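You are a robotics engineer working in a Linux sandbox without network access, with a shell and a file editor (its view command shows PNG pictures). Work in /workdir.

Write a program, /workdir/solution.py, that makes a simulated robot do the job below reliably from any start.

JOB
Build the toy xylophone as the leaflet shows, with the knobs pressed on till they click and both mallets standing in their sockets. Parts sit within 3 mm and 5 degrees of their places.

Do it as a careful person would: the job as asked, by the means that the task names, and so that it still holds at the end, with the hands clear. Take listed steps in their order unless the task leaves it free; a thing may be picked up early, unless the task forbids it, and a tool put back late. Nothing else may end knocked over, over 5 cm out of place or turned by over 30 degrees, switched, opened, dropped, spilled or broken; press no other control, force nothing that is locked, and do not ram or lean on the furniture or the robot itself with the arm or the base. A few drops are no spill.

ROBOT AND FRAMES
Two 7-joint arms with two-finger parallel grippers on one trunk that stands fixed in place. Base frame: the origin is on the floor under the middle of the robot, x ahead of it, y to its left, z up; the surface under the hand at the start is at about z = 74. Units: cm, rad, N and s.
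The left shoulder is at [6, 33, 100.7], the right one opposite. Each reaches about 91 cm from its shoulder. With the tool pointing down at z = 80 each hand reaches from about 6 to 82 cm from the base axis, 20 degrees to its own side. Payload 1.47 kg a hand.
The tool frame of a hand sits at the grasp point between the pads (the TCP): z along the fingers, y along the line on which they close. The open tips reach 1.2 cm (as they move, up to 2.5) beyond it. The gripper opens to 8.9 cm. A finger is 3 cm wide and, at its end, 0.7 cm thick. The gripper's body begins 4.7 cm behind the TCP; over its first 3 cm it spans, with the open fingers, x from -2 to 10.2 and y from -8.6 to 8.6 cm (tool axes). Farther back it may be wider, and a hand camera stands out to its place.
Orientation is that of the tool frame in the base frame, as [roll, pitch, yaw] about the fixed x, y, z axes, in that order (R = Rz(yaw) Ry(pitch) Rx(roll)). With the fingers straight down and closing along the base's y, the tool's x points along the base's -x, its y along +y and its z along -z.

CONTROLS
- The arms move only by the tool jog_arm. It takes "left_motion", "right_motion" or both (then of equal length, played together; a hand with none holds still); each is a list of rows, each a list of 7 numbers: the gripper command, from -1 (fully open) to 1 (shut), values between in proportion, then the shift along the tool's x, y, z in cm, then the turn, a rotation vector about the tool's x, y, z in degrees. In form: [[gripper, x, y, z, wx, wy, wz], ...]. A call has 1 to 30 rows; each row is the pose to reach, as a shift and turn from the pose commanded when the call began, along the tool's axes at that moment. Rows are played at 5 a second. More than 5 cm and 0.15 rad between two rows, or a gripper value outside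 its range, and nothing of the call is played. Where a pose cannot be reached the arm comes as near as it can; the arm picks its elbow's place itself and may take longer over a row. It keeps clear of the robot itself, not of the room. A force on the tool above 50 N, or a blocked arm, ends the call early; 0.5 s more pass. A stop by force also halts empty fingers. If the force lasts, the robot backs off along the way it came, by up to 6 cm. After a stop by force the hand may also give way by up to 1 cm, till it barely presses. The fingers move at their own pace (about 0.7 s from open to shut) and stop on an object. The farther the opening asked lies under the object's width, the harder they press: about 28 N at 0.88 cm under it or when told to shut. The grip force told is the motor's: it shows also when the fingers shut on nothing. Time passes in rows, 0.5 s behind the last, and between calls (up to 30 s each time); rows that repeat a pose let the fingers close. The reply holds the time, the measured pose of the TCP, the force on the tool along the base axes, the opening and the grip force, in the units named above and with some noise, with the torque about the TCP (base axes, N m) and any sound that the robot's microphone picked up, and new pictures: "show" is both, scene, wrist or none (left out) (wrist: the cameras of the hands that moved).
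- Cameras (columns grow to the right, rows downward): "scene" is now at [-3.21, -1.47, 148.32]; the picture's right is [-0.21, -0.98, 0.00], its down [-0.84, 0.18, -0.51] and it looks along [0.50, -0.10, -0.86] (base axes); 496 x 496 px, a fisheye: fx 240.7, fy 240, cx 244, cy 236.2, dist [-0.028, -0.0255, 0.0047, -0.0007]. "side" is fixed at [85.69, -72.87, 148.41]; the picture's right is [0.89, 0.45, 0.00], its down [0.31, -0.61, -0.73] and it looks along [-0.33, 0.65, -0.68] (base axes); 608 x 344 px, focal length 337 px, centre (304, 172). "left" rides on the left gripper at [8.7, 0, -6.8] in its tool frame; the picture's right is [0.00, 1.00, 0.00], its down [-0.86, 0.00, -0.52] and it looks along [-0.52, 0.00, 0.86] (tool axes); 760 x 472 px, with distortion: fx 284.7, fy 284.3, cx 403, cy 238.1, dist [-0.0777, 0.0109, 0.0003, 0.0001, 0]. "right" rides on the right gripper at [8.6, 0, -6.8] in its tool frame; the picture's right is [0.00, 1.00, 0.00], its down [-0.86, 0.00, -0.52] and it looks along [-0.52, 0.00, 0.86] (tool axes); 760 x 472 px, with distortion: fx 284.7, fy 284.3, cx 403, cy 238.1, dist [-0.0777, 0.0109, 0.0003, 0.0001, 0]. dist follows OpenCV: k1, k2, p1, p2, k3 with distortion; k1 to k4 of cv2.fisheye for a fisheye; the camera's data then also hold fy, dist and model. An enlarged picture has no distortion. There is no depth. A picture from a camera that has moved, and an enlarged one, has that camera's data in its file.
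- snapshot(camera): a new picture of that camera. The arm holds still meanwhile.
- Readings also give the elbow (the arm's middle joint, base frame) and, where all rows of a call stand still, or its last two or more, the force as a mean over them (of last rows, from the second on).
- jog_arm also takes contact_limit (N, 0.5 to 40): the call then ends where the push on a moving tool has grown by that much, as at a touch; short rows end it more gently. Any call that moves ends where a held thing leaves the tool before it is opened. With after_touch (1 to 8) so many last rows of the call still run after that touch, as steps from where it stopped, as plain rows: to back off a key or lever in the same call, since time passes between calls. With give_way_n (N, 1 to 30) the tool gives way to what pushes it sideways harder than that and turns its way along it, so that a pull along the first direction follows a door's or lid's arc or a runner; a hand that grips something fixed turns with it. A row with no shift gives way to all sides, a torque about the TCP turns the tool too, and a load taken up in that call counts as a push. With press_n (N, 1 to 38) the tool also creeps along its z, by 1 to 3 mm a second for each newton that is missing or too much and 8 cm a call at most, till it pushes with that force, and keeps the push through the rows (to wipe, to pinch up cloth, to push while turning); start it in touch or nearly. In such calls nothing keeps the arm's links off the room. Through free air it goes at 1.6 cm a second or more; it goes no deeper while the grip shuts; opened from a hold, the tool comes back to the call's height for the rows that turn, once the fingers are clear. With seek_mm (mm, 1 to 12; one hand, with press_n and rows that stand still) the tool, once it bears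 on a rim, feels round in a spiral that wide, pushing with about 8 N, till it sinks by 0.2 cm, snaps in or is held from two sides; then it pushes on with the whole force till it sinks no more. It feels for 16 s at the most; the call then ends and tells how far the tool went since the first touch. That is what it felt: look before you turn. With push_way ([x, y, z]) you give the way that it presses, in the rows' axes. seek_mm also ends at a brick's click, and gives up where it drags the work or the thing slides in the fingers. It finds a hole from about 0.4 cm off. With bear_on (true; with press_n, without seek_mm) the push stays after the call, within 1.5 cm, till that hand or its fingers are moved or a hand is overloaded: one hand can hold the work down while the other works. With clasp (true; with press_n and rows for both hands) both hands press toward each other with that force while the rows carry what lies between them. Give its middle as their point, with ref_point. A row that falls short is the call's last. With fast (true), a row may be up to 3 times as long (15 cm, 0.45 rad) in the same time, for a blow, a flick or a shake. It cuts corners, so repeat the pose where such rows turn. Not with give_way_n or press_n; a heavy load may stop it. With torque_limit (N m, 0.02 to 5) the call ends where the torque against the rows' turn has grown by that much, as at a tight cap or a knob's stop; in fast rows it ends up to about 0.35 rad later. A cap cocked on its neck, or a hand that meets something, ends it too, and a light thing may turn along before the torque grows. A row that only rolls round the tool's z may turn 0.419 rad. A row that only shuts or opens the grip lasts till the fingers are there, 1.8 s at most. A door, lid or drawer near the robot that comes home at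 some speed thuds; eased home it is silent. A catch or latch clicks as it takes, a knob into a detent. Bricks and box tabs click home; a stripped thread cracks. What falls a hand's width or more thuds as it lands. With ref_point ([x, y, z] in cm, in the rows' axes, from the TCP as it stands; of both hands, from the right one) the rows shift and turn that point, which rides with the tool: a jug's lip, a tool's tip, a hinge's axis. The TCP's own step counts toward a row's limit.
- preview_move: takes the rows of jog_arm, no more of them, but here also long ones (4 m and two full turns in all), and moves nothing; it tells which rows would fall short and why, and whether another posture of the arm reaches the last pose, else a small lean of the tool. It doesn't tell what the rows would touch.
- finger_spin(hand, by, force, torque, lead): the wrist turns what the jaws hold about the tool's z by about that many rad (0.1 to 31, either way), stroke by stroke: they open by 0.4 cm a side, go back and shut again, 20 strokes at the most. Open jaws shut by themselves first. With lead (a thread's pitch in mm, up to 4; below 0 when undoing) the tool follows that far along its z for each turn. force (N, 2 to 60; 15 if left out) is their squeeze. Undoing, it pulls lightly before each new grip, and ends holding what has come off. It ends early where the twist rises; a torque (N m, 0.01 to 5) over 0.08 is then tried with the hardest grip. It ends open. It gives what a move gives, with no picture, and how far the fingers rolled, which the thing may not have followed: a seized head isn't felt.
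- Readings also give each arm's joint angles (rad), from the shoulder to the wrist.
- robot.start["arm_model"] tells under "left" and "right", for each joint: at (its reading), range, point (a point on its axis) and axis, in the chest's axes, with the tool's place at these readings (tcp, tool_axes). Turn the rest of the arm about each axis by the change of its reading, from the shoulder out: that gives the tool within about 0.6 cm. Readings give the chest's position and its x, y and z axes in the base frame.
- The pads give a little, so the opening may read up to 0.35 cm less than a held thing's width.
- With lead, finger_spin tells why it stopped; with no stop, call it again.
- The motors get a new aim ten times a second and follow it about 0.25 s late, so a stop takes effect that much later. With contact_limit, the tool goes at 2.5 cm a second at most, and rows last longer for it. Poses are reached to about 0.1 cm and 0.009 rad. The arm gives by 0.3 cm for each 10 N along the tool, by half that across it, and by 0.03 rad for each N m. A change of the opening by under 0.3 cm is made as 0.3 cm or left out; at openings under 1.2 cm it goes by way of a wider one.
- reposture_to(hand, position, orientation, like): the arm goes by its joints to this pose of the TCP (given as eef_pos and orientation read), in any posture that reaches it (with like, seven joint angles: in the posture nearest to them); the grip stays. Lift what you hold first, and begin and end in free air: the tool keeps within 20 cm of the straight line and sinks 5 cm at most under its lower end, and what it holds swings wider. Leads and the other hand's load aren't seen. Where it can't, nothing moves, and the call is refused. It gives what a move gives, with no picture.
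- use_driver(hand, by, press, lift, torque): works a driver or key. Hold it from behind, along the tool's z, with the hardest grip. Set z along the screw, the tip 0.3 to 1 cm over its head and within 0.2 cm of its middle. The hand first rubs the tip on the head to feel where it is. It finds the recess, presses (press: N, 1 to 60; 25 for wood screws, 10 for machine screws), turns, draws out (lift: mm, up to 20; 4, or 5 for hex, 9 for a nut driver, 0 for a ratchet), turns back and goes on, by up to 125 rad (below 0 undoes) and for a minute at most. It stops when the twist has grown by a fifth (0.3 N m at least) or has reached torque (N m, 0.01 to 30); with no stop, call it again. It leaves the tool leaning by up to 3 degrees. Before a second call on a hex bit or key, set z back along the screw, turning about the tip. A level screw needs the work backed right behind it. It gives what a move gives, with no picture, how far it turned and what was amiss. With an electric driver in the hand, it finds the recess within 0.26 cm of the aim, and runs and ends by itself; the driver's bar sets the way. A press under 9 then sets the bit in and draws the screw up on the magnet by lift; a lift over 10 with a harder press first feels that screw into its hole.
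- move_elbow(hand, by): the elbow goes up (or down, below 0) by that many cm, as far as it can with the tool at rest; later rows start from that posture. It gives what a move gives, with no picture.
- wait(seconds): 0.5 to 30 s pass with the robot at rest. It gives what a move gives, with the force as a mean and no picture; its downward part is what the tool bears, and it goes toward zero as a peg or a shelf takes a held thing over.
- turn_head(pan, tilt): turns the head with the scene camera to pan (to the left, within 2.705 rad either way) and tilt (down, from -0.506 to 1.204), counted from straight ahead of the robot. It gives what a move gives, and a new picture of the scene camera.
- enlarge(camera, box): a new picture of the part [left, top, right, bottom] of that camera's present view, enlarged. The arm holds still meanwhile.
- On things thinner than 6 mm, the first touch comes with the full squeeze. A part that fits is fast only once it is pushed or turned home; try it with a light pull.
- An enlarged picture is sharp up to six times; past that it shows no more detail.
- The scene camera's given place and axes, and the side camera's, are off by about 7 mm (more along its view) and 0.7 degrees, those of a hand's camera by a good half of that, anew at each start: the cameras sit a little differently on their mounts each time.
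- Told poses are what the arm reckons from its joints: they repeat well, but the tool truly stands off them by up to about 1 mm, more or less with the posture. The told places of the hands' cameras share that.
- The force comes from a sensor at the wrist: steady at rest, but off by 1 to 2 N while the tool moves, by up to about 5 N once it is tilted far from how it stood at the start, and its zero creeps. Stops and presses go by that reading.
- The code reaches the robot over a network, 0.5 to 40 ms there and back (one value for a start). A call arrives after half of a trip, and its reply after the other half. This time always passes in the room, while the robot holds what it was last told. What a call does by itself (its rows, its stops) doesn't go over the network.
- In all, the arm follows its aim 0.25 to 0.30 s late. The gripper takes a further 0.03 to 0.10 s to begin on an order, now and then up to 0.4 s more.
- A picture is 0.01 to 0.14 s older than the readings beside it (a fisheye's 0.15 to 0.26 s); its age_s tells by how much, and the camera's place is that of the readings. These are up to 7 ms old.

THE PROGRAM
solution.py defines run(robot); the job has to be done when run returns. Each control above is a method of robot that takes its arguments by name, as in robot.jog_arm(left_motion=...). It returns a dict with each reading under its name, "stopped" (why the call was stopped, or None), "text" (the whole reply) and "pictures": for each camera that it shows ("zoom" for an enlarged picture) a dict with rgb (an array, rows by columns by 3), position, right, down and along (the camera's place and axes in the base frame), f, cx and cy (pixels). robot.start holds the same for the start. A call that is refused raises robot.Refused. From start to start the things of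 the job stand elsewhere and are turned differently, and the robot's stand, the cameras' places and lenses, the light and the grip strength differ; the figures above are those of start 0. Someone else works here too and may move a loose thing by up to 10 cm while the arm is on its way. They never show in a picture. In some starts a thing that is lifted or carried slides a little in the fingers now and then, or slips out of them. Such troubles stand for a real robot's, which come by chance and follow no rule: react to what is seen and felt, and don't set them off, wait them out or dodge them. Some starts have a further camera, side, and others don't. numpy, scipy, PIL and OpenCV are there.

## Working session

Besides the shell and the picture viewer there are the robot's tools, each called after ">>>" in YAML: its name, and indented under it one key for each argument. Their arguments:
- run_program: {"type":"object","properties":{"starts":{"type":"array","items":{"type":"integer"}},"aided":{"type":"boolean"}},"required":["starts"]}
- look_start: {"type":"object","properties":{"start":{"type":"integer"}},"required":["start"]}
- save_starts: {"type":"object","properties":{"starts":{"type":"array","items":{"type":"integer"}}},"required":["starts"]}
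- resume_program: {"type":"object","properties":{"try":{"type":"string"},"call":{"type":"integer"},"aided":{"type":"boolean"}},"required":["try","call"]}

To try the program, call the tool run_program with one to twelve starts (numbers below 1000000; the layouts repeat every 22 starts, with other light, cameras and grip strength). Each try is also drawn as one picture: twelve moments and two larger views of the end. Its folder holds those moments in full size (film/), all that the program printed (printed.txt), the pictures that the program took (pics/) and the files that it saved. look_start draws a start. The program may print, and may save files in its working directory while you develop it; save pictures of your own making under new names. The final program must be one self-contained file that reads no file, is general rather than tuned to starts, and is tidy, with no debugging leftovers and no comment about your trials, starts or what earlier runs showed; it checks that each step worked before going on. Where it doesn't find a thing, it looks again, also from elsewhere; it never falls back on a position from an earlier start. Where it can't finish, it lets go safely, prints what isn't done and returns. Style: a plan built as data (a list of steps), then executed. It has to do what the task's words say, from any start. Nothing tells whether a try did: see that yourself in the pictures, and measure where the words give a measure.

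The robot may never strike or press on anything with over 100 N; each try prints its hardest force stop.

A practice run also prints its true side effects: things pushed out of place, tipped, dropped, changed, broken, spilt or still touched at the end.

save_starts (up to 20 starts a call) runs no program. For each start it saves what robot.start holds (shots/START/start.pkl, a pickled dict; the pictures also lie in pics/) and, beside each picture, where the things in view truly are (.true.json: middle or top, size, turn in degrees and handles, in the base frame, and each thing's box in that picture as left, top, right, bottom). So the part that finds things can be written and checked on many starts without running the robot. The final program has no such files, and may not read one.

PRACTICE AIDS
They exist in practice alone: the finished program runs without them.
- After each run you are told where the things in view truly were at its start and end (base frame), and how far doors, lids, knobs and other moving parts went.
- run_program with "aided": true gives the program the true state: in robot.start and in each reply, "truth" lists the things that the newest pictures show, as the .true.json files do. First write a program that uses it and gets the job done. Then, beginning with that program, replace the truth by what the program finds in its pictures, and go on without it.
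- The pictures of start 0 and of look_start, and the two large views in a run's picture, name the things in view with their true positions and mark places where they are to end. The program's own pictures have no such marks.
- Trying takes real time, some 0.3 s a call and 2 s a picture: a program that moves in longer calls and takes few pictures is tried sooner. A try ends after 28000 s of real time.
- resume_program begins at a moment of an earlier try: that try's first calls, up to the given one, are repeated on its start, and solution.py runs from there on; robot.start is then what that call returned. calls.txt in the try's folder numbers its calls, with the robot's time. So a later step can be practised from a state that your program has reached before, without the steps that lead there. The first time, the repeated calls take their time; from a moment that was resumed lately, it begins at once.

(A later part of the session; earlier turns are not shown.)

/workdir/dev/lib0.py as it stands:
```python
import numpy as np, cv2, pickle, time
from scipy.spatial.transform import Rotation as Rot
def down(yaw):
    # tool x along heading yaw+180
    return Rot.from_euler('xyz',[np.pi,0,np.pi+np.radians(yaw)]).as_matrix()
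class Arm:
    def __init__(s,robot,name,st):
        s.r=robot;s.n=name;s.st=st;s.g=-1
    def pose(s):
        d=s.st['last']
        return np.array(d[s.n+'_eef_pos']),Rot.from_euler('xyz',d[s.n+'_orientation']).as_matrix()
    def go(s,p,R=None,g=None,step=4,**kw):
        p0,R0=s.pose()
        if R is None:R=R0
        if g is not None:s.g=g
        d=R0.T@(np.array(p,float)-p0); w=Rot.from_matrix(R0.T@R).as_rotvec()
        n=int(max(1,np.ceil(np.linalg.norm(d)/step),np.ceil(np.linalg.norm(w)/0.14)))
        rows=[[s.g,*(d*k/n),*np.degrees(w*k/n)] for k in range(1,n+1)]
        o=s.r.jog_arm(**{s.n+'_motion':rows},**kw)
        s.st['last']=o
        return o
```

>>> run_program:
  starts: [0]

```text
start 0: the program ran to its end; ended at 14 s after 11 calls; force stops 0; side effects: none; picture: runs/003_start0/film.png
truly, at the start (base frame, cm): xylophone base middle [45.3, -2.7, 77.2], turned -156.0 degrees; brown rail middle [69.1, 14.4, 75.5], turned -94.0 degrees; brown rail middle [70.7, -19.7, 75.5], turned -91.0 degrees; red bar middle [40.5, 18.9, 74.5], turned -86.0 degrees; orange bar middle [56.5, -35.4, 74.5], turned -89.0 degrees; yellow bar middle [87.5, 26.6, 74.5], turned -29.0 degrees; green bar middle [54.7, 41.5, 74.5], turned 65.0 degrees; teal bar middle [52.0, -45.2, 74.5], turned -59.0 degrees; blue bar middle [60.0, -24.8, 74.5], turned -84.0 degrees; purple bar middle [59.4, 30.1, 74.5], turned 141.0 degrees; pink bar middle [49.4, -30.7, 74.5], turned -86.0 degrees; white keeper strip middle [74.4, 13.1, 74.5], turned -89.0 degrees; white keeper strip middle [75.8, -19.0, 74.5], turned -93.0 degrees; mallet middle [67.4, -39.3, 82.0], turned 97.0 degrees; mallet middle [72.9, -38.7, 82.0], turned 97.0 degrees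; black knob middle [59.9, 18.0, 74.8], turned 140.0 degrees
truly, at the end (base frame, cm): xylophone base middle [45.3, -2.7, 77.2], turned -156.0 degrees; brown rail middle [69.1, 14.4, 75.5], turned -94.0 degrees; brown rail middle [70.7, -19.7, 75.5], turned -91.0 degrees; red bar middle [40.5, 18.9, 74.5], turned -86.0 degrees; orange bar middle [56.5, -35.4, 74.5], turned -89.0 degrees; yellow bar middle [87.5, 26.6, 74.5], turned -29.0 degrees; green bar middle [54.7, 41.5, 74.5], turned 65.0 degrees; teal bar middle [52.0, -45.2, 74.5], turned -59.0 degrees; blue bar middle [60.0, -24.8, 74.5], turned -84.0 degrees; purple bar middle [59.4, 30.1, 74.5], turned 141.0 degrees; pink bar middle [49.4, -30.7, 74.5], turned -86.0 degrees; white keeper strip middle [74.4, 13.1, 74.5], turned -89.0 degrees; white keeper strip middle [75.8, -19.0, 74.5], turned -93.0 degrees; mallet middle [67.4, -39.3, 82.0], turned 97.0 degrees; mallet middle [72.9, -38.7, 82.0], turned 97.0 degrees; black knob middle [59.9, 18.0, 74.8], turned 140.0 degrees
 1.0]]
head pan, tilt: [-0.208, 1.038]
{'stopped': None, 'text': None, 'time_s': 4.2, 'left_eef_pos': [62.06, -2.03, 103.97], 'left_orientation': [3.138, 0.433, 3.141], 'left_contact_force': [-0.6, -0.3, -0.2], 'left_wrist_torque': [0.05, -0.08, 0.01], 'left_finger_gap': 8.88, 'left_finger_force': 0.1, 'left_joint angles': [0.756, 0.37, -0.154, 1.487, -0.241, 0.948, -2.41], 'left_elbow': [17.81, 23.0, 126.1], 'right_eef_pos': [40.0, -39.92, 105.02], 'right_orientation': [-3.14, 0.002, -3.14], 'right_contact_force': [-0.2, -0.2, 0.1], 'right_wrist_torque': [0.04, -0.03, -0.01], 'right_finger_gap': 8.88, 'right_finger_force': 0.1, 'right_joint angles': [1.145, -0.92, -0.874, 2.18, -0.66, 1.642, -2.683], 'right_elbow': [0.9, -53.99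, 121.09], "left joints allow a turn about the tool's z of": [0.698, -5.934], 'chest position': [0.01, -0.01, 100.69], 'chest axes': [[1.0, -0.0001, 0.0], [0.0001, 1.0, 0.0], [0.0, 0.0, 1.0]], 'head pan, tilt': [-0.208, 1.038], 'pictures': None}
1.97 times; it has an f, cx and cy of its own
{'position': array([ 51.41,  -2.06, 106.48]), 'right': array([-1.0e-04,  1.0e+00,  2.6e-03]), 'down': array([ 0.5613, -0.002 ,  0.8277]), 'along': array([ 0.8277,  0.0015, -0.5613]), 'f': 561.8, 'cx': 375.7, 'cy': 285.0, 'age_s': 0.035, 'rgb': (473, 760, 3)}
3.90 times; it has an f, cx and cy of its own
{'position': array([ 51.41,  -2.06, 106.49]), 'right': array([-0.    ,  1.    ,  0.0023]), 'down': array([ 0.561 , -0.0018,  0.8279]), 'along': array([ 0.8279,  0.0013, -0.5609]), 'f': 1110.8, 'cx': 687.3, 'cy': 562.9, 'age_s': 0.022, 'rgb': (473, 760, 3)}
3.90 times; it has an f, cx and cy of its own
{'position': array([ 51.41,  -2.06, 106.51]), 'right': array([-0.   ,  1.   ,  0.002]), 'down': array([ 0.5606, -0.0016,  0.8281]), 'along': array([ 0.8281,  0.0011, -0.5606]), 'f': 1109.0, 'cx': 56.8, 'cy': 562.7, 'age_s': 0.042, 'rgb': (473, 760, 3)}
3.98 times; it has an f, cx and cy of its own
{'position': array([ 51.41,  -2.06, 106.55]), 'right': array([-2.0e-04,  1.0e+00,  1.6e-03]), 'down': array([ 0.5598, -0.0013,  0.8286]), 'along': array([ 0.8286,  0.0011, -0.5598]), 'f': 1133.9, 'cx': 690.4, 'cy': 94.5, 'age_s': 0.038, 'rgb': (473, 760, 3)}
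3.98 times; it has an f, cx and cy of its own
{'position': array([ 51.4 ,  -2.06, 106.56]), 'right': array([-4.0e-04,  1.0e+00,  1.4e-03]), 'down': array([ 0.5596, -0.001 ,  0.8287]), 'along': array([ 0.8287,  0.0011, -0.5596]), 'f': 1132.9, 'cx': 53.4, 'cy': 94.4, 'age_s': 0.025, 'rgb': (473, 760, 3)}
```

```bash
cd /workdir; ls -R runs/003_start0; cat runs/003_start0/calls.txt; cat runs/003_start0/printed.txt | head -60
```

```text
runs/003_start0:
calls.txt
film
film.png
pics
printed.txt
solution.py

runs/003_start0/film:
00_0s.png
01_0s.png
02_6s.png
03_6s.png
04_6s.png
05_6s.png
06_14s.png
07_14s.png
08_14s.png
09_14s.png
10_14s.png
11_14s.png

runs/003_start0/pics:
000_left.json
000_left.png
000_right.json
000_right.png
000_scene.json
000_scene.png
000_side.json
000_side.png
002_left.json
002_left.png
003_zoom.json
003_zoom.png
004_zoom.json
004_zoom.png
005_zoom.json
005_zoom.png
006_zoom.json
006_zoom.png
007_zoom.json
007_zoom.png
008_left.json
008_left.png
010_left.json
010_left.png
011_left.json
011_left.png
012_right.json
012_right.png
1 2.2 s jog_arm
2 4.2 s jog_arm
3 4.3 s enlarge
4 4.3 s enlarge
5 4.3 s enlarge
6 4.3 s enlarge
7 4.4 s enlarge
8 6.1 s jog_arm
9 8.1 s jog_arm
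10 11.0 s jog_arm
11 13.5 s jog_arm
time_s: 2.2
left_eef_pos: [43.71, 15.24, 102.99]
left_orientation: [3.142, -0.001, -3.14]
left_contact_force: [-0.1, -0.1, -0.1]
left_wrist_torque: [0.0, 0.0, 0.0]
left_finger_gap: 8.88
left_finger_force: 0.1
left_joint angles: [0.698, -0.213, -0.234, 2.079, -0.051, 1.272, -2.655]
left_elbow: [5.79, 34.7, 130.4]
right_eef_pos: [40.0, -40.01, 105.03]
right_orientation: [-3.14, 0.002, -3.14]
right_contact_force: [-0.3, 0.1, 0.1]
right_wrist_torque: [-0.02, -0.04, 0.01]
right_finger_gap: 8.88
right_finger_force: 0.1
right_joint angles: [1.143, -0.92, -0.874, 2.178, -0.661, 1.644, -2.683]
right_elbow: [0.79, -54.0, 121.11]
right joints allow a turn about the tool's z of: [6.283, -1.047]
chest position: [0.01, -0.01, 100.69]
chest axes: [[1.0, 0.0, 0.0], [0.0, 1.0, 0.0], [0.0, 0.0, 1.0]]
head pan, tilt: [-0.208, 1.038]
[[-9.06307787e-01  1.22464680e-16  4.22618262e-01]
 [ 1.62746503e-16  1.00000000e+00  5.92348829e-17]
 [-4.22618262e-01  1.22464680e-16 -9.06307787e-01]]
time_s: 4.2
left_eef_pos: [62.06, -2.03, 103.97]
left_orientation: [3.138, 0.433, 3.141]
left_contact_force: [-0.6, -0.3, -0.2]
left_wrist_torque: [0.05, -0.08, 0.01]
left_finger_gap: 8.88
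left_finger_force: 0.1
left_joint angles: [0.756, 0.37, -0.154, 1.487, -0.241, 0.948, -2.41]
left_elbow: [17.81, 23.0, 126.1]
right_eef_pos: [40.0, -39.92, 105.02]
right_orientation: [-3.14, 0.002, -3.14]
right_contact_force: [-0.2, -0.2, 0.1]
right_wrist_torque: [0.04, -0.03, -0.01]
right_finger_gap: 8.88
right_finger_force: 0.1
right_joint angles: [1.145, -0.92, -0.874, 2.18, -0.66, 1.642, -2.683]
right_elbow: [0.9, -53.99, 121.09]
left joints allow a turn about the tool's z of: [0.698, -5.934]
chest position: [0.01, -0.01, 100.69]
chest axes: [[1.0, -0.0001, 0.0], [0.0001, 1.0, 0.0], [0.0, 0.0, 1.0]]
head pan, tilt: [-0.208, 1.038]
{'stopped': None, 'text': None, 'time_s': 4.2, 'left_eef_pos': [62.06, -2.03, 103.97], 'left_orientation': [3.138, 0.433, 3.141], 'left_contact_force': [-0.6, -0.3, -0.2], 'left_wrist_torque': [0.05, -0.08, 0.01], 'left_finger_gap': 8.88, 'left_finger_force': 0.1, 'left_joint angles': [0.756, 0.37, -0.154, 1.487, -0.241, 0.948, -2.41], 'left_elbow': [17.81, 23.0, 126.1], 'right_eef_pos': [40.0, -39.92, 105.02], 'right_orientation': [-3.14, 0.002, -3.14], 'right_contact_force': [-0.2, -0.2, 0.1], 'right_wrist_torque': [0.04, -0.03, -0.01], 'right_finger_gap': 8.88, 'right_finger_force': 0.1, 'right_joint angles': [1.145, -0.92, -0.874, 2.18, -0.66, 1.642, -2.683], 'right_elbow': [0.9, -53.99, 121.09], "left joints allow a turn about the tool's z of": [0.698, -5.934], 'chest position': [0.01, -0.01, 100.69], 'chest axes': [[1.0, -0.0001, 0.0], [0.0001, 1.0, 0.0], [0.0, 0.0, 1.0]], 'head pan, tilt': [-0.208, 1.038], 'pictures': None}
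1.97 times; it has an f, cx and cy of its own
{'position': array([ 51.41,  -2.06, 106.48]), 'right': array([-1.0e-04,  1.0e+00,  2.6e-03]), 'down': array([ 0.5613, -0.002 ,  0.8277]), 'along': array([ 0.8277,  0.0015, -0.5613]), 'f': 561.8, 'cx': 375.7, 'cy': 285.0, 'age_s': 0.035, 'rgb': (473, 760, 3)}
3.90 times; it has an f, cx and cy of its own
{'position': array([ 51.41,  -2.06, 106.49]), 'right': array([-0.    ,  1.    ,  0.0023]), 'down': array([ 0.561 , -0.0018,  0.8279]), 'along': array([ 0.8279,  0.0013, -0.5609]), 'f': 1110.8, 'cx': 687.3, 'cy': 562.9, 'age_s': 0.022, 'rgb': (473, 760, 3)}
3.90 times; it has an f, cx and cy of its own
{'position': array([ 51.41,  -2.06, 106.51]), 'right': array([-0.   ,  1.   ,  0.002]), 'down': array([ 0.5606, -0.0016,  0.8281]), 'along': array([ 0.8281,  0.0011, -0.5606]), 'f': 1109.0, 'cx': 56.8, 'cy': 562.7, 'age_s': 0.042, 'rgb': (473, 760, 3)}
3.98 times; it has an f, cx and cy of its own
{'position': array([ 51.41,  -2.06, 106.55]), 'right': array([-2.0e-04,  1.0e+00,  1.6e-03]), 'down': array([ 0.5598, -0.0013,  0.8286]), 'along': array([ 0.8286,  0.0011, -0.5598]), 'f': 1133.9, 'cx': 690.4, 'cy': 94.5, 'age_s': 0.038, 'rgb': (473, 760, 3)}
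3.98 times; it has an f, cx and cy of its own
{'position': array([ 51.4 ,  -2.06, 106.56]), 'right': array([-4.0e-04,  1.0e+00,  1.4e-03]), 'down': array([ 0.5596, -0.001 ,  0.8287]), 'along': array([ 0.8287,  0.0011, -0.5596]), 'f': 1132.9, 'cx': 53.4, 'cy': 94.4, 'age_s': 0.025, 'rgb': (473, 760, 3)}
```

View /workdir/runs/003_start0/film.png

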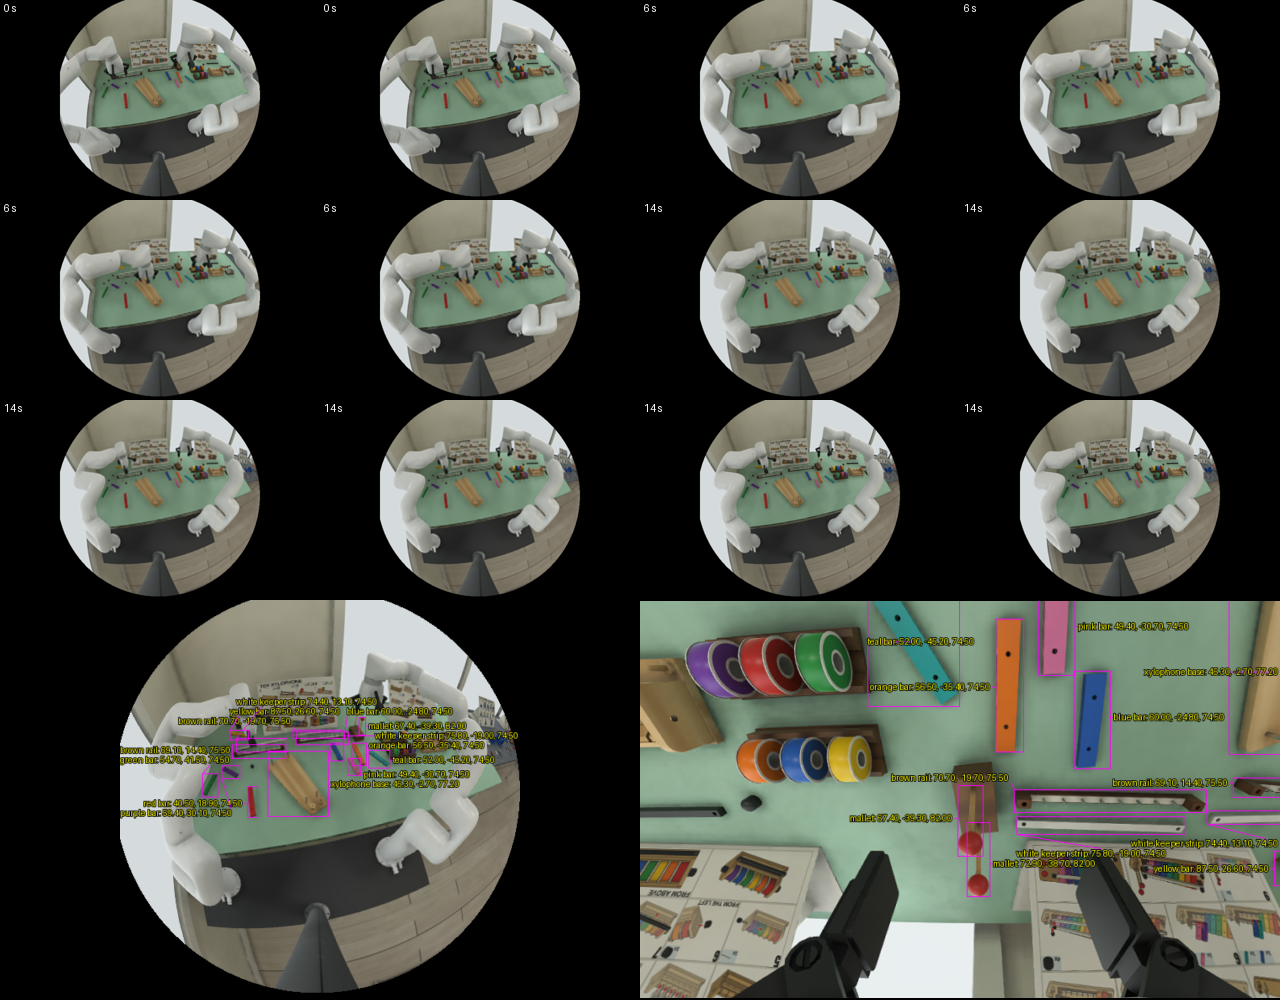

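```bash
cd /workdir; python3 -c "
import cv2,numpy as np
p='runs/003_start0/pics/'
r=lambda n:cv2.imread(p+n+'.png')
a=np.vstack([np.hstack([r('004_zoom'),r('005_zoom')]),np.hstack([r('006_zoom'),r('007_zoom')])])[::-1,::-1]
cv2.imwrite('dev/a.png',a)
cv2.imwrite('dev/b.png',np.vstack([np.hstack([r('002_left'),r('008_left')]),np.hstack([r('010_left'),r('011_left')])]))
"
```

```text
(no output)
```

View /workdir/dev/a.png

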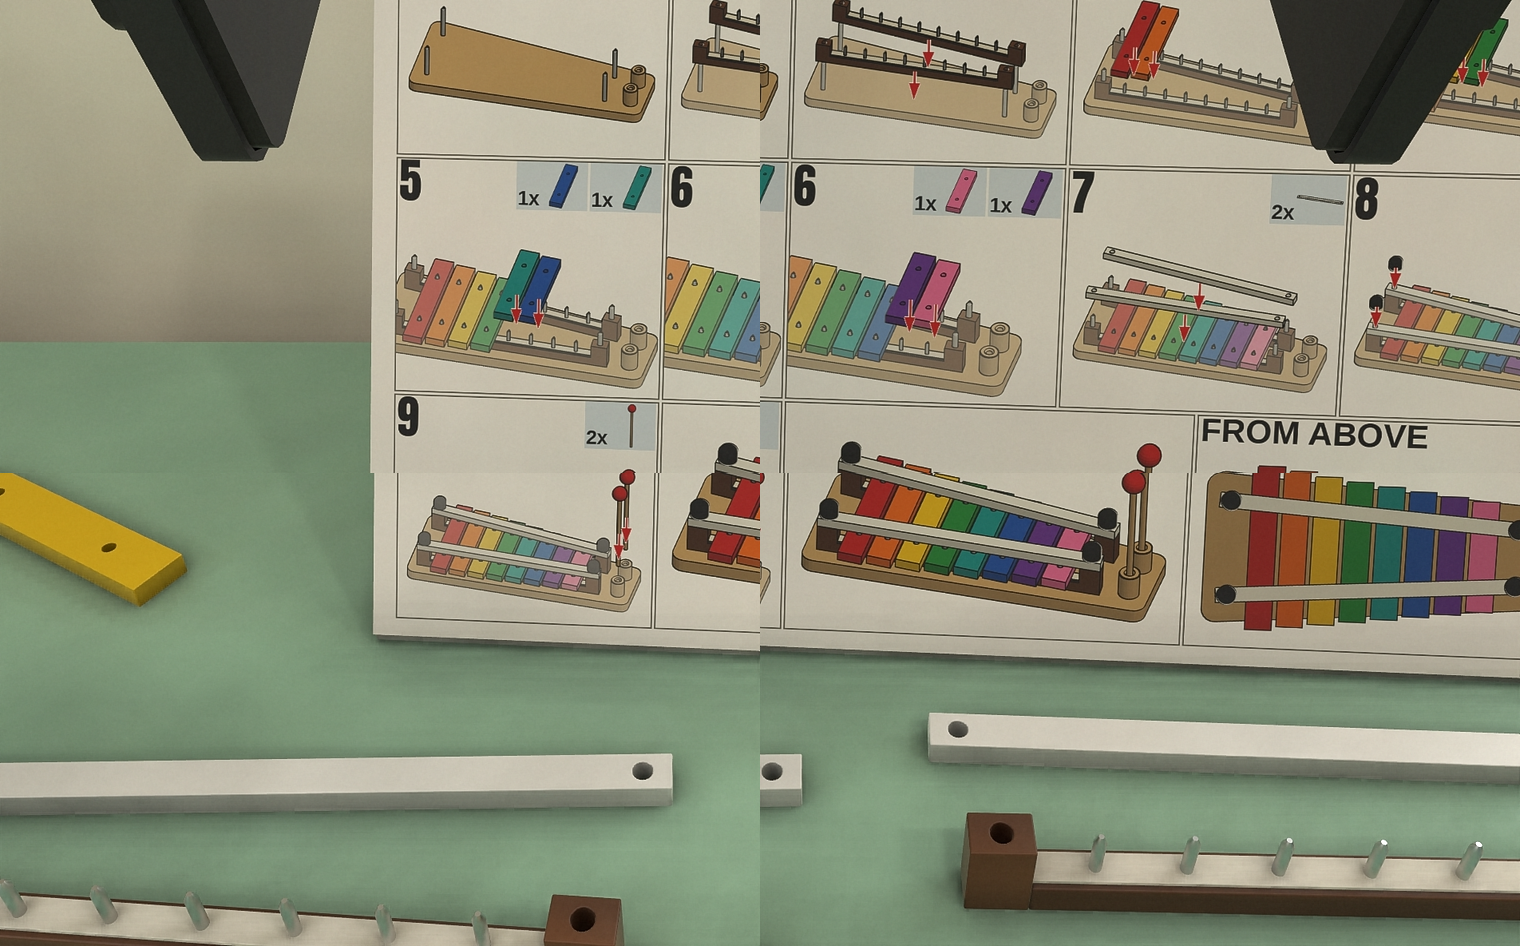

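View /workdir/dev/b.png

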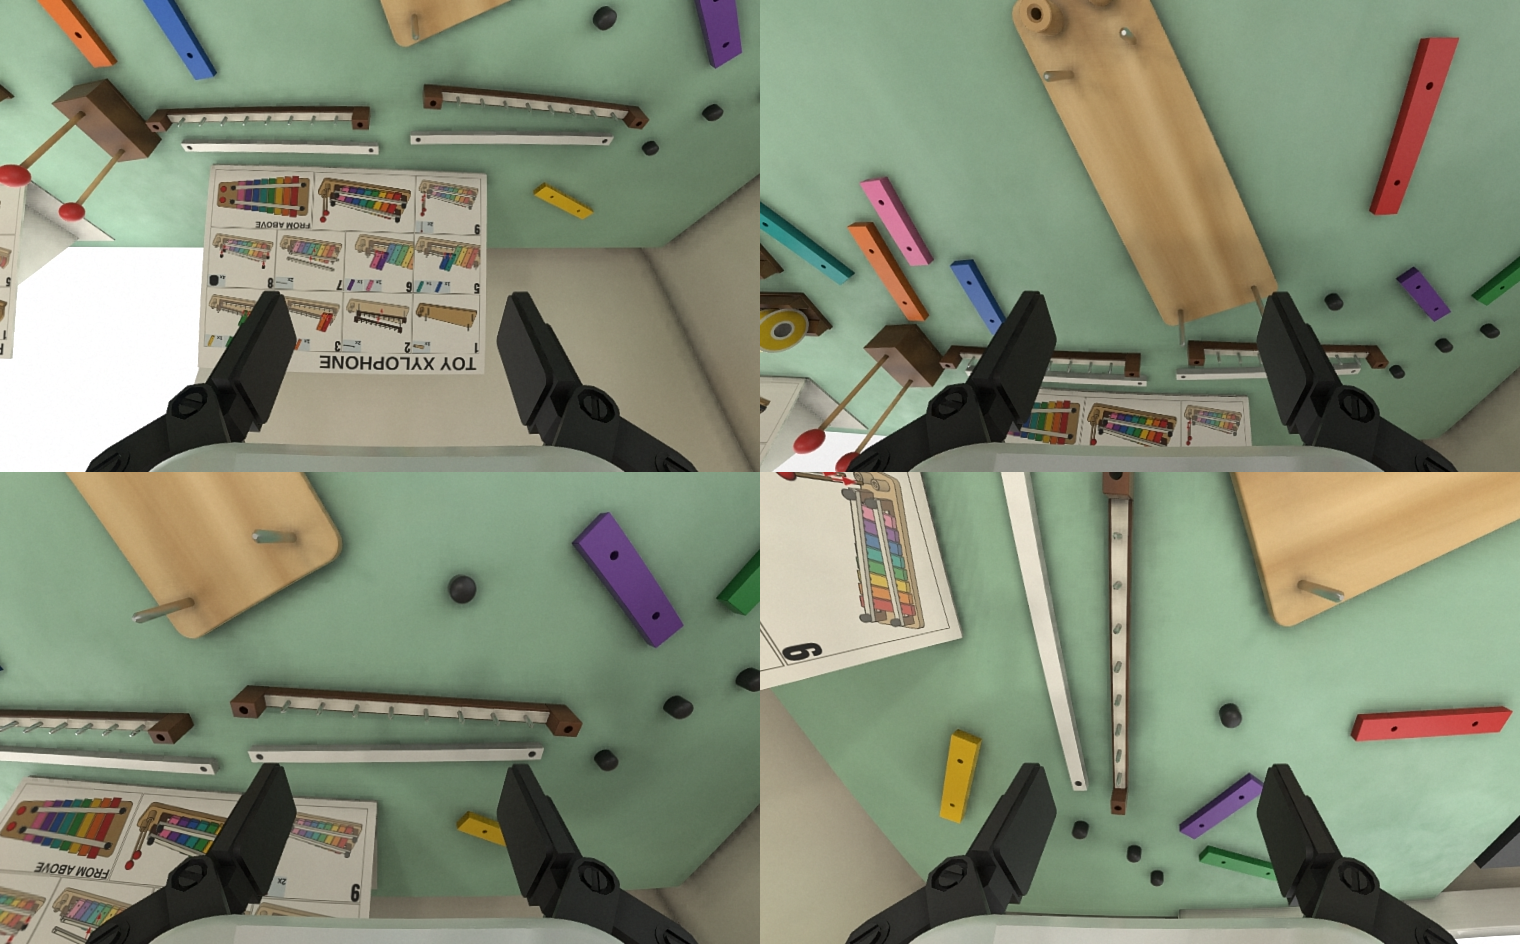

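```bash
cd /workdir; python3 - <<'E'
import pickle,numpy as np,cv2
from scipy.spatial.transform import Rotation as Rot
np.set_printoptions(precision=3,suppress=True,linewidth=160)
ims=[]
for i in range(22):
    s=pickle.load(open(f'shots/{i}/start.pkl','rb'))
    for h in ('left','right'):
        p=s['pictures'][h]; R=Rot.from_euler('xyz',s[h+'_orientation']).as_matrix()
        if i<8: print(i,h,R.T@(p['position']-s[h+'_eef_pos']),R.T@p['along'],R.T@p['right'],p['f'],p['fy'],p['cx'],p['cy'],p['dist'],p['rgb'].shape)
    ims.append(s['pictures']['left']['rgb'][260:,60:420])
cv2.imwrite('dev/a.png',np.vstack([np.hstack(ims[r*4:r*4+4]) for r in range(4)])[:,:,::-1])
E
```

```text
0 left [ 8.597  0.001 -6.781] [-0.515 -0.001  0.857] [-0.001  1.     0.   ] 284.7 284.3 403.0 238.1 [-0.078  0.011  0.     0.     0.   ] (472, 760, 3)
0 right [ 8.567 -0.047 -6.657] [-0.515 -0.001  0.857] [-0.001  1.     0.001] 284.7 284.3 403.0 238.1 [-0.078  0.011  0.     0.     0.   ] (472, 760, 3)
1 left [ 8.63   0.032 -6.75 ] [-0.516  0.002  0.856] [ 0.001  1.    -0.002] 284.7 284.3 403.0 238.1 [-0.078  0.011  0.     0.     0.   ] (472, 760, 3)
1 right [ 8.58  -0.009 -6.69 ] [-0.517  0.001  0.856] [-0.     1.    -0.002] 284.7 284.3 403.0 238.1 [-0.078  0.011  0.     0.     0.   ] (472, 760, 3)
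2 left [ 8.7   -0.011 -6.77 ] [-0.517 -0.001  0.856] [-0.     1.     0.001] 284.7 284.3 403.0 238.1 [-0.078  0.011  0.     0.     0.   ] (472, 760, 3)
2 right [ 8.723 -0.002 -6.719] [-0.517 -0.001  0.856] [0.    1.    0.002] 284.7 284.3 403.0 238.1 [-0.078  0.011  0.     0.     0.   ] (472, 760, 3)
3 left [ 8.66   0.067 -6.78 ] [-0.518  0.     0.855] [-0.  1. -0.] 284.7 284.3 403.0 238.1 [-0.078  0.011  0.     0.     0.   ] (472, 760, 3)
3 right [ 8.63  0.04 -6.69] [-0.517  0.     0.856] [ 0.  1. -0.] 284.7 284.3 403.0 238.1 [-0.078  0.011  0.     0.     0.   ] (472, 760, 3)
4 left [ 8.72  -0.071 -6.78 ] [-0.517 -0.003  0.856] [-0.002  1.     0.002] 284.7 284.3 403.0 238.1 [-0.078  0.011  0.     0.     0.   ] (472, 760, 3)
4 right [ 8.72  -0.011 -6.68 ] [-0.516 -0.003  0.857] [-0.001  1.     0.002] 284.7 284.3 403.0 238.1 [-0.078  0.011  0.     0.     0.   ] (472, 760, 3)
5 left [ 8.71  -0.008 -6.79 ] [-0.517  0.003  0.856] [ 0.003  1.    -0.002] 284.7 284.3 403.0 238.1 [-0.078  0.011  0.     0.     0.   ] (472, 760, 3)
5 right [ 8.68   0.068 -6.69 ] [-0.516  0.001  0.857] [ 0.001  1.    -0.001] 284.7 284.3 403.0 238.1 [-0.078  0.011  0.     0.     0.   ] (472, 760, 3)
6 left [ 8.65  -0.049 -6.75 ] [-0.517 -0.001  0.856] [-0.     1.     0.001] 284.7 284.3 403.0 238.1 [-0.078  0.011  0.     0.     0.   ] (472, 760, 3)
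6 right [ 8.71  -0.061 -6.71 ] [-0.518 -0.001  0.856] [0.    1.    0.001] 284.7 284.3 403.0 238.1 [-0.078  0.011  0.     0.     0.   ] (472, 760, 3)
7 left [ 8.593  0.018 -6.774] [-0.517 -0.001  0.856] [0.001 1.    0.002] 284.7 284.3 403.0 238.1 [-0.078  0.011  0.     0.     0.   ] (472, 760, 3)
7 right [ 8.61  -0.019 -6.68 ] [-0.518  0.001  0.855] [ 0.001  1.    -0.   ] 284.7 284.3 403.0 238.1 [-0.078  0.011  0.     0.     0.   ] (472, 760, 3)
```

View /workdir/dev/a.png

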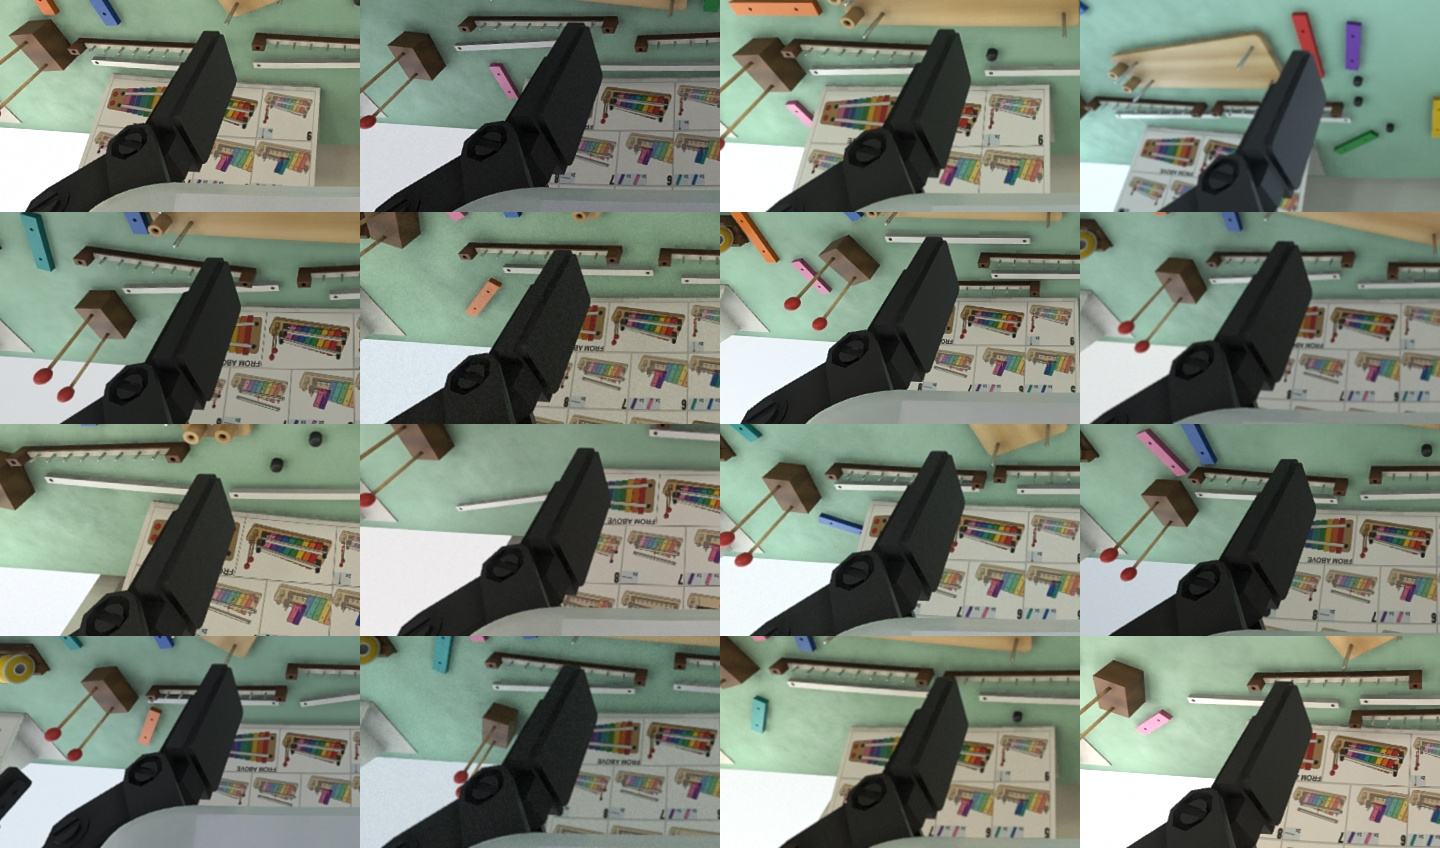

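```bash
cd /workdir; cat dev/lib0.py > solution.py; cat >> solution.py <<'E'
np.set_printoptions(precision=3,suppress=True,linewidth=200)
def run(robot):
    st={'last':robot.start}
    L=Arm(robot,'left',st);R=Arm(robot,'right',st)
    log=[]
    def rep(tag,o,h='left'):
        Rm=Rot.from_euler('xyz',o[h+'_orientation']).as_matrix()
        s=f"{tag} t={o['time_s']} {o[h+'_eef_pos']} {o[h+'_orientation']} F{o[h+'_contact_force']} q{o[h+'_joint angles']} gap {o[h+'_finger_gap']}"
        p=o.get('pictures',{}).get(h)
        if p: s+=f" cam {Rm.T@(p['position']-o[h+'_eef_pos'])} {Rm.T@p['along']} {p['position']}"
        print(s); st['last']=o
    def snap(tag,h='left'):
        o=robot.snapshot(camera=h); 
        if h+'_eef_pos' in o: rep(tag,o,h)
        else: print(tag,list(o),o['text'],o['pictures'][h]['position'])
        log.append((tag,o,st['last'])); return o
    o=R.go([40,-40,105],down(0))
    rep('m',L.go([45,5,95],down(0),show='wrist'))
    for k in range(5): rep('w',robot.wait(seconds=0.5))
    snap('a')
    for d in ([.05,0,0],[.05,0,0],[0,.1,0],[0,0,.1],[0,0,0],[0,0,0]):
        rep('small%s'%d,robot.jog_arm(left_motion=[[-1,*d,0,0,0]]))
        rep('w',robot.wait(seconds=0.5))
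    for d in ([0,0,.2],[0,0,.2],[0,.2,0],[.2,0,0]):
        rep('rot%s'%d,robot.jog_arm(left_motion=[[-1,0,0,0,*d]]))
        rep('w',robot.wait(seconds=0.5))
    for g in (-0.5,0,0.3,0.6,1,-1):
        rep('g%s'%g,robot.jog_arm(left_motion=[[g,0,0,0,0,0,0]],show='wrist'))
    for yaw in (0,45,90,135,180):
        rep('y',L.go([45,5,95],down(yaw)))
        rep('w',robot.wait(seconds=1))
        snap('y%d'%yaw)
    print(robot.preview_move(left_motion=[[-1,50,0,0,0,0,0]]))
    print(robot.preview_move(left_motion=[[-1,-70,0,0,0,0,0]]))
    print(robot.preview_move(left_motion=[[-1,0,0,0,0,0,-170]]))
    pickle.dump(log,open('log.pkl','wb'))
E
```

```text
(no output)
```

>>> run_program:
  starts: [0]

```text
start 0: the program ran to its end; ended at 47 s after 52 calls; force stops 0; side effects: none; picture: runs/004_start0/film.png
truly, at the start (base frame, cm): xylophone base middle [45.3, -2.7, 77.2], turned -156.0 degrees; brown rail middle [69.1, 14.4, 75.5], turned -94.0 degrees; brown rail middle [70.7, -19.7, 75.5], turned -91.0 degrees; red bar middle [40.5, 18.9, 74.5], turned -86.0 degrees; orange bar middle [56.5, -35.4, 74.5], turned -89.0 degrees; yellow bar middle [87.5, 26.6, 74.5], turned -29.0 degrees; green bar middle [54.7, 41.5, 74.5], turned 65.0 degrees; teal bar middle [52.0, -45.2, 74.5], turned -59.0 degrees; blue bar middle [60.0, -24.8, 74.5], turned -84.0 degrees; purple bar middle [59.4, 30.1, 74.5], turned 141.0 degrees; pink bar middle [49.4, -30.7, 74.5], turned -86.0 degrees; white keeper strip middle [74.4, 13.1, 74.5], turned -89.0 degrees; white keeper strip middle [75.8, -19.0, 74.5], turned -93.0 degrees; mallet middle [67.4, -39.3, 82.0], turned 97.0 degrees; mallet middle [72.9, -38.7, 82.0], turned 97.0 degrees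; black knob middle [59.9, 18.0, 74.8], turned 140.0 degrees
truly, at the end (base frame, cm): xylophone base middle [45.3, -2.7, 77.2], turned -156.0 degrees; brown rail middle [69.1, 14.4, 75.5], turned -94.0 degrees; brown rail middle [70.7, -19.7, 75.5], turned -91.0 degrees; red bar middle [40.5, 18.9, 74.5], turned -86.0 degrees; orange bar middle [56.5, -35.4, 74.5], turned -89.0 degrees; yellow bar middle [87.5, 26.6, 74.5], turned -29.0 degrees; green bar middle [54.7, 41.5, 74.5], turned 65.0 degrees; teal bar middle [52.0, -45.2, 74.5], turned -59.0 degrees; blue bar middle [60.0, -24.8, 74.5], turned -84.0 degrees; purple bar middle [59.4, 30.1, 74.5], turned 141.0 degrees; pink bar middle [49.4, -30.7, 74.5], turned -86.0 degrees; white keeper strip middle [74.4, 13.1, 74.5], turned -89.0 degrees; white keeper strip middle [75.8, -19.0, 74.5], turned -93.0 degrees; mallet middle [67.4, -39.3, 82.0], turned 97.0 degrees; mallet middle [72.9, -38.7, 82.0], turned 97.0 degrees; black knob middle [59.9, 18.0, 74.8], turned 140.0 degrees
101.65]
y t=32.5 [44.93, 4.99, 95.02] [-3.141, 0.0, -3.139] F[-0.1, -0.1, 0.4] q[0.763, 0.051, -0.141, 2.032, 0.009, 1.059, -2.524] gap 8.88
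w t=34.0 [44.93, 5.0, 95.01] [-3.141, 0.0, -3.139] F[-0.1, 0.0, 0.2] q[0.763, 0.051, -0.141, 2.033, 0.009, 1.059, -2.522] gap 8.88
y0 ['stopped', 'text', 'taken', 'pictures'] taken [ 36.36   5.   101.81]
y t=35.8 [45.04, 4.97, 95.02] [3.142, 0.002, -2.358] F[-0.3, 0.0, 0.3] q[0.763, 0.054, -0.143, 2.028, 0.007, 1.061, -1.74] gap 8.88
w t=37.3 [45.04, 4.97, 95.02] [3.142, 0.0, -2.361] F[-0.3, -0.1, 0.3] q[0.763, 0.054, -0.143, 2.028, 0.007, 1.061, -1.744] gap 8.88
y45 ['stopped', 'text', 'taken', 'pictures'] taken [ 38.96  -1.13 101.8 ]
y t=39.1 [45.01, 5.08, 94.98] [3.14, -0.004, -1.564] F[-0.1, 0.2, 0.6] q[0.763, 0.051, -0.145, 2.033, 0.012, 1.058, -0.951] gap 8.88
w t=40.6 [45.0, 5.05, 95.01] [3.14, -0.003, -1.567] F[-0.1, 0.0, 0.3] q[0.763, 0.051, -0.145, 2.033, 0.012, 1.058, -0.953] gap 8.88
y90 ['stopped', 'text', 'taken', 'pictures'] taken [ 45.1   -3.58 101.81]
y t=42.3 [44.97, 4.98, 94.98] [3.14, -0.002, -0.787] F[-0.2, -0.1, 0.3] q[0.764, 0.051, -0.145, 2.033, 0.01, 1.058, -0.171] gap 8.88
w t=43.8 [44.96, 4.98, 94.97] [3.14, -0.002, -0.79] F[-0.1, 0.0, 0.2] q[0.764, 0.051, -0.145, 2.033, 0.01, 1.058, -0.175] gap 8.88
y135 ['stopped', 'text', 'taken', 'pictures'] taken [ 51.15  -1.15 101.78]
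y t=45.6 [44.98, 4.98, 94.98] [3.142, -0.002, 0.003] F[-0.1, -0.1, 0.3] q[0.766, 0.051, -0.147, 2.032, 0.009, 1.058, 0.621] gap 8.88
w t=47.1 [45.0, 5.0, 94.98] [-3.142, -0.002, 0.0] F[-0.1, 0.0, 0.2] q[0.766, 0.052, -0.147, 2.032, 0.009, 1.058, 0.618] gap 8.88
y180 ['stopped', 'text', 'taken', 'pictures'] taken [ 53.72   5.02 101.78]
{'stopped': None, 'text': 'left hand would fall short: row 1 (row 1: the arm is stretched; short by 25.2 cm and 0.0 rad; no clear posture reaches the last pose from here)', 'left hand would fall short': 'row 1 (row 1: the arm is stretched; short by 25.2 cm and 0.0 rad; no clear posture reaches the last pose from here)', 'pictures': {}}
{'stopped': None, 'text': "left hand would fall short: row 1 (row 1: the arm would meet the robot's body; short by 19.9 cm and 0.0 rad; another posture of the arm reaches the last pose)", 'left hand would fall short': "row 1 (row 1: the arm would meet the robot's body; short by 19.9 cm and 0.0 rad; another posture of the arm reaches the last pose)", 'pictures': {}}
{'stopped': None, 'text': 'every row is in reach', 'every row is in reach': '', 'pictures': {}}
```

```bash
cd /workdir; head -44 runs/004_start0/printed.txt | cut -c1-220; ls runs/004_start0 runs/004_start0/pics | head -20
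```

```text
m t=2.9 [44.98, 5.01, 94.98] [3.14, -0.001, -3.14] F[0.0, 0.0, -0.2] q[0.764, 0.054, -0.143, 2.03, 0.009, 1.063, -2.524] gap 8.88 cam [ 8.597 -0.006 -6.791] [-0.515 -0.001  0.857] [ 36.39   4.98 101.78]
w t=3.9 [44.98, 5.01, 94.98] [3.142, -0.001, -3.14] F[-0.2, -0.1, 0.0] q[0.764, 0.052, -0.143, 2.032, 0.009, 1.059, -2.524] gap 8.88
w t=4.9 [44.98, 5.0, 94.99] [3.142, -0.001, -3.14] F[0.0, -0.2, 0.1] q[0.764, 0.052, -0.143, 2.032, 0.009, 1.059, -2.524] gap 8.88
w t=5.9 [44.98, 5.0, 94.99] [3.142, -0.001, -3.14] F[-0.2, -0.3, 0.1] q[0.764, 0.052, -0.143, 2.032, 0.009, 1.059, -2.524] gap 8.88
w t=6.9 [44.98, 5.0, 94.99] [3.142, -0.001, -3.14] F[-0.1, -0.1, 0.1] q[0.764, 0.052, -0.143, 2.032, 0.009, 1.059, -2.524] gap 8.88
w t=7.9 [44.98, 5.0, 94.99] [3.142, -0.001, -3.14] F[-0.2, -0.1, 0.1] q[0.764, 0.052, -0.143, 2.032, 0.009, 1.059, -2.524] gap 8.88
a ['stopped', 'text', 'taken', 'pictures'] taken [ 36.39   4.98 101.78]
small[0.05, 0, 0] t=8.7 [44.98, 5.0, 94.99] [3.142, -0.001, -3.14] F[-0.1, -0.1, 0.1] q[0.764, 0.052, -0.143, 2.032, 0.009, 1.059, -2.524] gap 8.88
w t=9.7 [44.98, 5.0, 94.99] [3.142, -0.001, -3.14] F[-0.2, -0.1, 0.1] q[0.764, 0.052, -0.143, 2.032, 0.009, 1.059, -2.524] gap 8.88
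small[0.05, 0, 0] t=10.4 [44.85, 5.01, 94.98] [3.142, -0.001, -3.14] F[-0.1, -0.2, 0.1] q[0.764, 0.049, -0.143, 2.035, 0.009, 1.059, -2.522] gap 8.88
w t=11.4 [44.86, 5.01, 94.99] [3.142, -0.001, -3.14] F[-0.3, 0.1, 0.1] q[0.764, 0.049, -0.143, 2.035, 0.009, 1.059, -2.522] gap 8.88
small[0, 0.1, 0] t=12.2 [44.88, 5.13, 94.97] [3.142, -0.001, -3.14] F[-0.1, -0.1, 0.0] q[0.763, 0.049, -0.143, 2.037, 0.009, 1.059, -2.524] gap 8.88
w t=13.2 [44.88, 5.12, 94.98] [3.142, -0.001, -3.14] F[-0.2, -0.2, 0.2] q[0.763, 0.049, -0.143, 2.035, 0.009, 1.059, -2.524] gap 8.88
small[0, 0, 0.1] t=13.9 [44.91, 5.11, 94.87] [3.142, -0.001, -3.14] F[-0.2, -0.1, 0.1] q[0.763, 0.049, -0.143, 2.039, 0.009, 1.056, -2.524] gap 8.88
w t=15.0 [44.92, 5.1, 94.88] [3.142, -0.001, -3.14] F[-0.1, -0.1, 0.1] q[0.763, 0.049, -0.143, 2.039, 0.009, 1.056, -2.524] gap 8.88
small[0, 0, 0] t=15.7 [44.92, 5.1, 94.87] [3.142, -0.001, -3.14] F[-0.2, -0.1, 0.2] q[0.763, 0.049, -0.143, 2.039, 0.009, 1.056, -2.524] gap 8.88
w t=16.7 [44.92, 5.11, 94.87] [3.142, -0.001, -3.14] F[-0.2, -0.1, 0.2] q[0.763, 0.049, -0.143, 2.039, 0.009, 1.056, -2.524] gap 8.88
small[0, 0, 0] t=17.4 [44.92, 5.11, 94.87] [3.142, -0.001, -3.14] F[0.0, -0.1, 0.2] q[0.763, 0.049, -0.143, 2.039, 0.009, 1.056, -2.524] gap 8.88
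w t=18.5 [44.92, 5.11, 94.87] [3.142, -0.001, -3.14] F[-0.1, -0.1, 0.3] q[0.763, 0.049, -0.143, 2.039, 0.009, 1.056, -2.524] gap 8.88
rot[0, 0, 0.2] t=19.2 [44.92, 5.11, 94.87] [3.142, -0.002, 3.135] F[-0.3, -0.2, 0.3] q[0.763, 0.049, -0.143, 2.039, 0.009, 1.056, -2.532] gap 8.88
w t=20.2 [44.92, 5.1, 94.87] [3.142, -0.002, 3.135] F[-0.2, -0.1, 0.2] q[0.763, 0.049, -0.143, 2.039, 0.009, 1.056, -2.532] gap 8.88
rot[0, 0, 0.2] t=20.9 [44.92, 5.1, 94.87] [3.142, -0.002, 3.135] F[-0.2, -0.1, 0.2] q[0.763, 0.049, -0.143, 2.039, 0.009, 1.056, -2.532] gap 8.88
w t=22.0 [44.92, 5.1, 94.87] [3.142, -0.002, 3.135] F[-0.1, -0.3, 0.3] q[0.763, 0.049, -0.143, 2.039, 0.009, 1.056, -2.532] gap 8.88
rot[0, 0.2, 0] t=22.7 [44.92, 5.1, 94.87] [3.142, -0.002, 3.135] F[-0.2, -0.1, 0.2] q[0.763, 0.049, -0.143, 2.039, 0.009, 1.056, -2.532] gap 8.88
w t=23.7 [44.92, 5.1, 94.87] [3.142, -0.002, 3.135] F[-0.2, -0.2, 0.3] q[0.763, 0.049, -0.143, 2.039, 0.009, 1.056, -2.532] gap 8.88
rot[0.2, 0, 0] t=24.5 [44.92, 5.1, 94.87] [3.142, -0.002, 3.135] F[-0.1, -0.3, 0.3] q[0.763, 0.049, -0.143, 2.039, 0.009, 1.056, -2.532] gap 8.88
w t=25.5 [44.92, 5.1, 94.87] [3.142, -0.002, 3.135] F[-0.1, -0.2, 0.3] q[0.763, 0.049, -0.143, 2.039, 0.009, 1.056, -2.532] gap 8.88
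g-0.5 t=26.4 [44.92, 5.11, 94.87] [3.142, -0.002, 3.135] F[0.0, -0.2, 0.2] q[0.763, 0.049, -0.143, 2.039, 0.009, 1.056, -2.532] gap 6.67 cam [ 8.634  0.01  -6.763] [-0.516 -0.001  0.856] [ 36.3    5.18 101.65]
g0 t=27.6 [44.92, 5.1, 94.87] [3.142, -0.002, 3.135] F[-0.1, -0.2, 0.4] q[0.763, 0.049, -0.143, 2.039, 0.009, 1.056, -2.532] gap 4.48 cam [ 8.634  0.02  -6.763] [-0.516 -0.001  0.856] [ 36.3    5.18 101.65]
g0.3 t=28.5 [44.92, 5.11, 94.87] [3.142, -0.002, 3.135] F[-0.2, -0.2, 0.3] q[0.763, 0.049, -0.143, 2.039, 0.009, 1.056, -2.532] gap 3.08 cam [ 8.634  0.01  -6.763] [-0.516 -0.001  0.856] [ 36.3    5.18 101.65]
g0.6 t=29.5 [44.92, 5.11, 94.87] [3.142, -0.002, 3.135] F[0.0, -0.2, 0.4] q[0.763, 0.049, -0.143, 2.039, 0.009, 1.056, -2.532] gap 1.81 cam [ 8.634  0.01  -6.763] [-0.516 -0.001  0.856] [ 36.3    5.18 101.65]
g1 t=30.4 [44.92, 5.11, 94.87] [3.142, -0.002, 3.135] F[-0.1, -0.1, 0.3] q[0.763, 0.049, -0.143, 2.039, 0.009, 1.056, -2.532] gap 0.0 cam [ 8.634  0.01  -6.763] [-0.516 -0.001  0.856] [ 36.3    5.18 101.65]
g-1 t=31.8 [44.92, 5.11, 94.88] [3.142, -0.002, 3.135] F[0.0, -0.2, 0.3] q[0.763, 0.049, -0.143, 2.039, 0.009, 1.056, -2.532] gap 8.88 cam [ 8.634  0.01  -6.753] [-0.516 -0.001  0.856] [ 36.3    5.18 101.65]
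y t=32.5 [44.93, 4.99, 95.02] [-3.141, 0.0, -3.139] F[-0.1, -0.1, 0.4] q[0.763, 0.051, -0.141, 2.032, 0.009, 1.059, -2.524] gap 8.88
w t=34.0 [44.93, 5.0, 95.01] [-3.141, 0.0, -3.139] F[-0.1, 0.0, 0.2] q[0.763, 0.051, -0.141, 2.033, 0.009, 1.059, -2.522] gap 8.88
y0 ['stopped', 'text', 'taken', 'pictures'] taken [ 36.36   5.   101.81]
y t=35.8 [45.04, 4.97, 95.02] [3.142, 0.002, -2.358] F[-0.3, 0.0, 0.3] q[0.763, 0.054, -0.143, 2.028, 0.007, 1.061, -1.74] gap 8.88
w t=37.3 [45.04, 4.97, 95.02] [3.142, 0.0, -2.361] F[-0.3, -0.1, 0.3] q[0.763, 0.054, -0.143, 2.028, 0.007, 1.061, -1.744] gap 8.88
y45 ['stopped', 'text', 'taken', 'pictures'] taken [ 38.96  -1.13 101.8 ]
y t=39.1 [45.01, 5.08, 94.98] [3.14, -0.004, -1.564] F[-0.1, 0.2, 0.6] q[0.763, 0.051, -0.145, 2.033, 0.012, 1.058, -0.951] gap 8.88
w t=40.6 [45.0, 5.05, 95.01] [3.14, -0.003, -1.567] F[-0.1, 0.0, 0.3] q[0.763, 0.051, -0.145, 2.033, 0.012, 1.058, -0.953] gap 8.88
y90 ['stopped', 'text', 'taken', 'pictures'] taken [ 45.1   -3.58 101.81]
y t=42.3 [44.97, 4.98, 94.98] [3.14, -0.002, -0.787] F[-0.2, -0.1, 0.3] q[0.764, 0.051, -0.145, 2.033, 0.01, 1.058, -0.171] gap 8.88
w t=43.8 [44.96, 4.98, 94.97] [3.14, -0.002, -0.79] F[-0.1, 0.0, 0.2] q[0.764, 0.051, -0.145, 2.033, 0.01, 1.058, -0.175] gap 8.88
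runs/004_start0:
calls.txt
film
film.png
log.pkl
pics
printed.txt
solution.py

runs/004_start0/pics:
000_left.json
000_left.png
000_right.json
000_right.png
000_scene.json
000_scene.png
000_side.json
000_side.png
002_left.json
002_left.png
```

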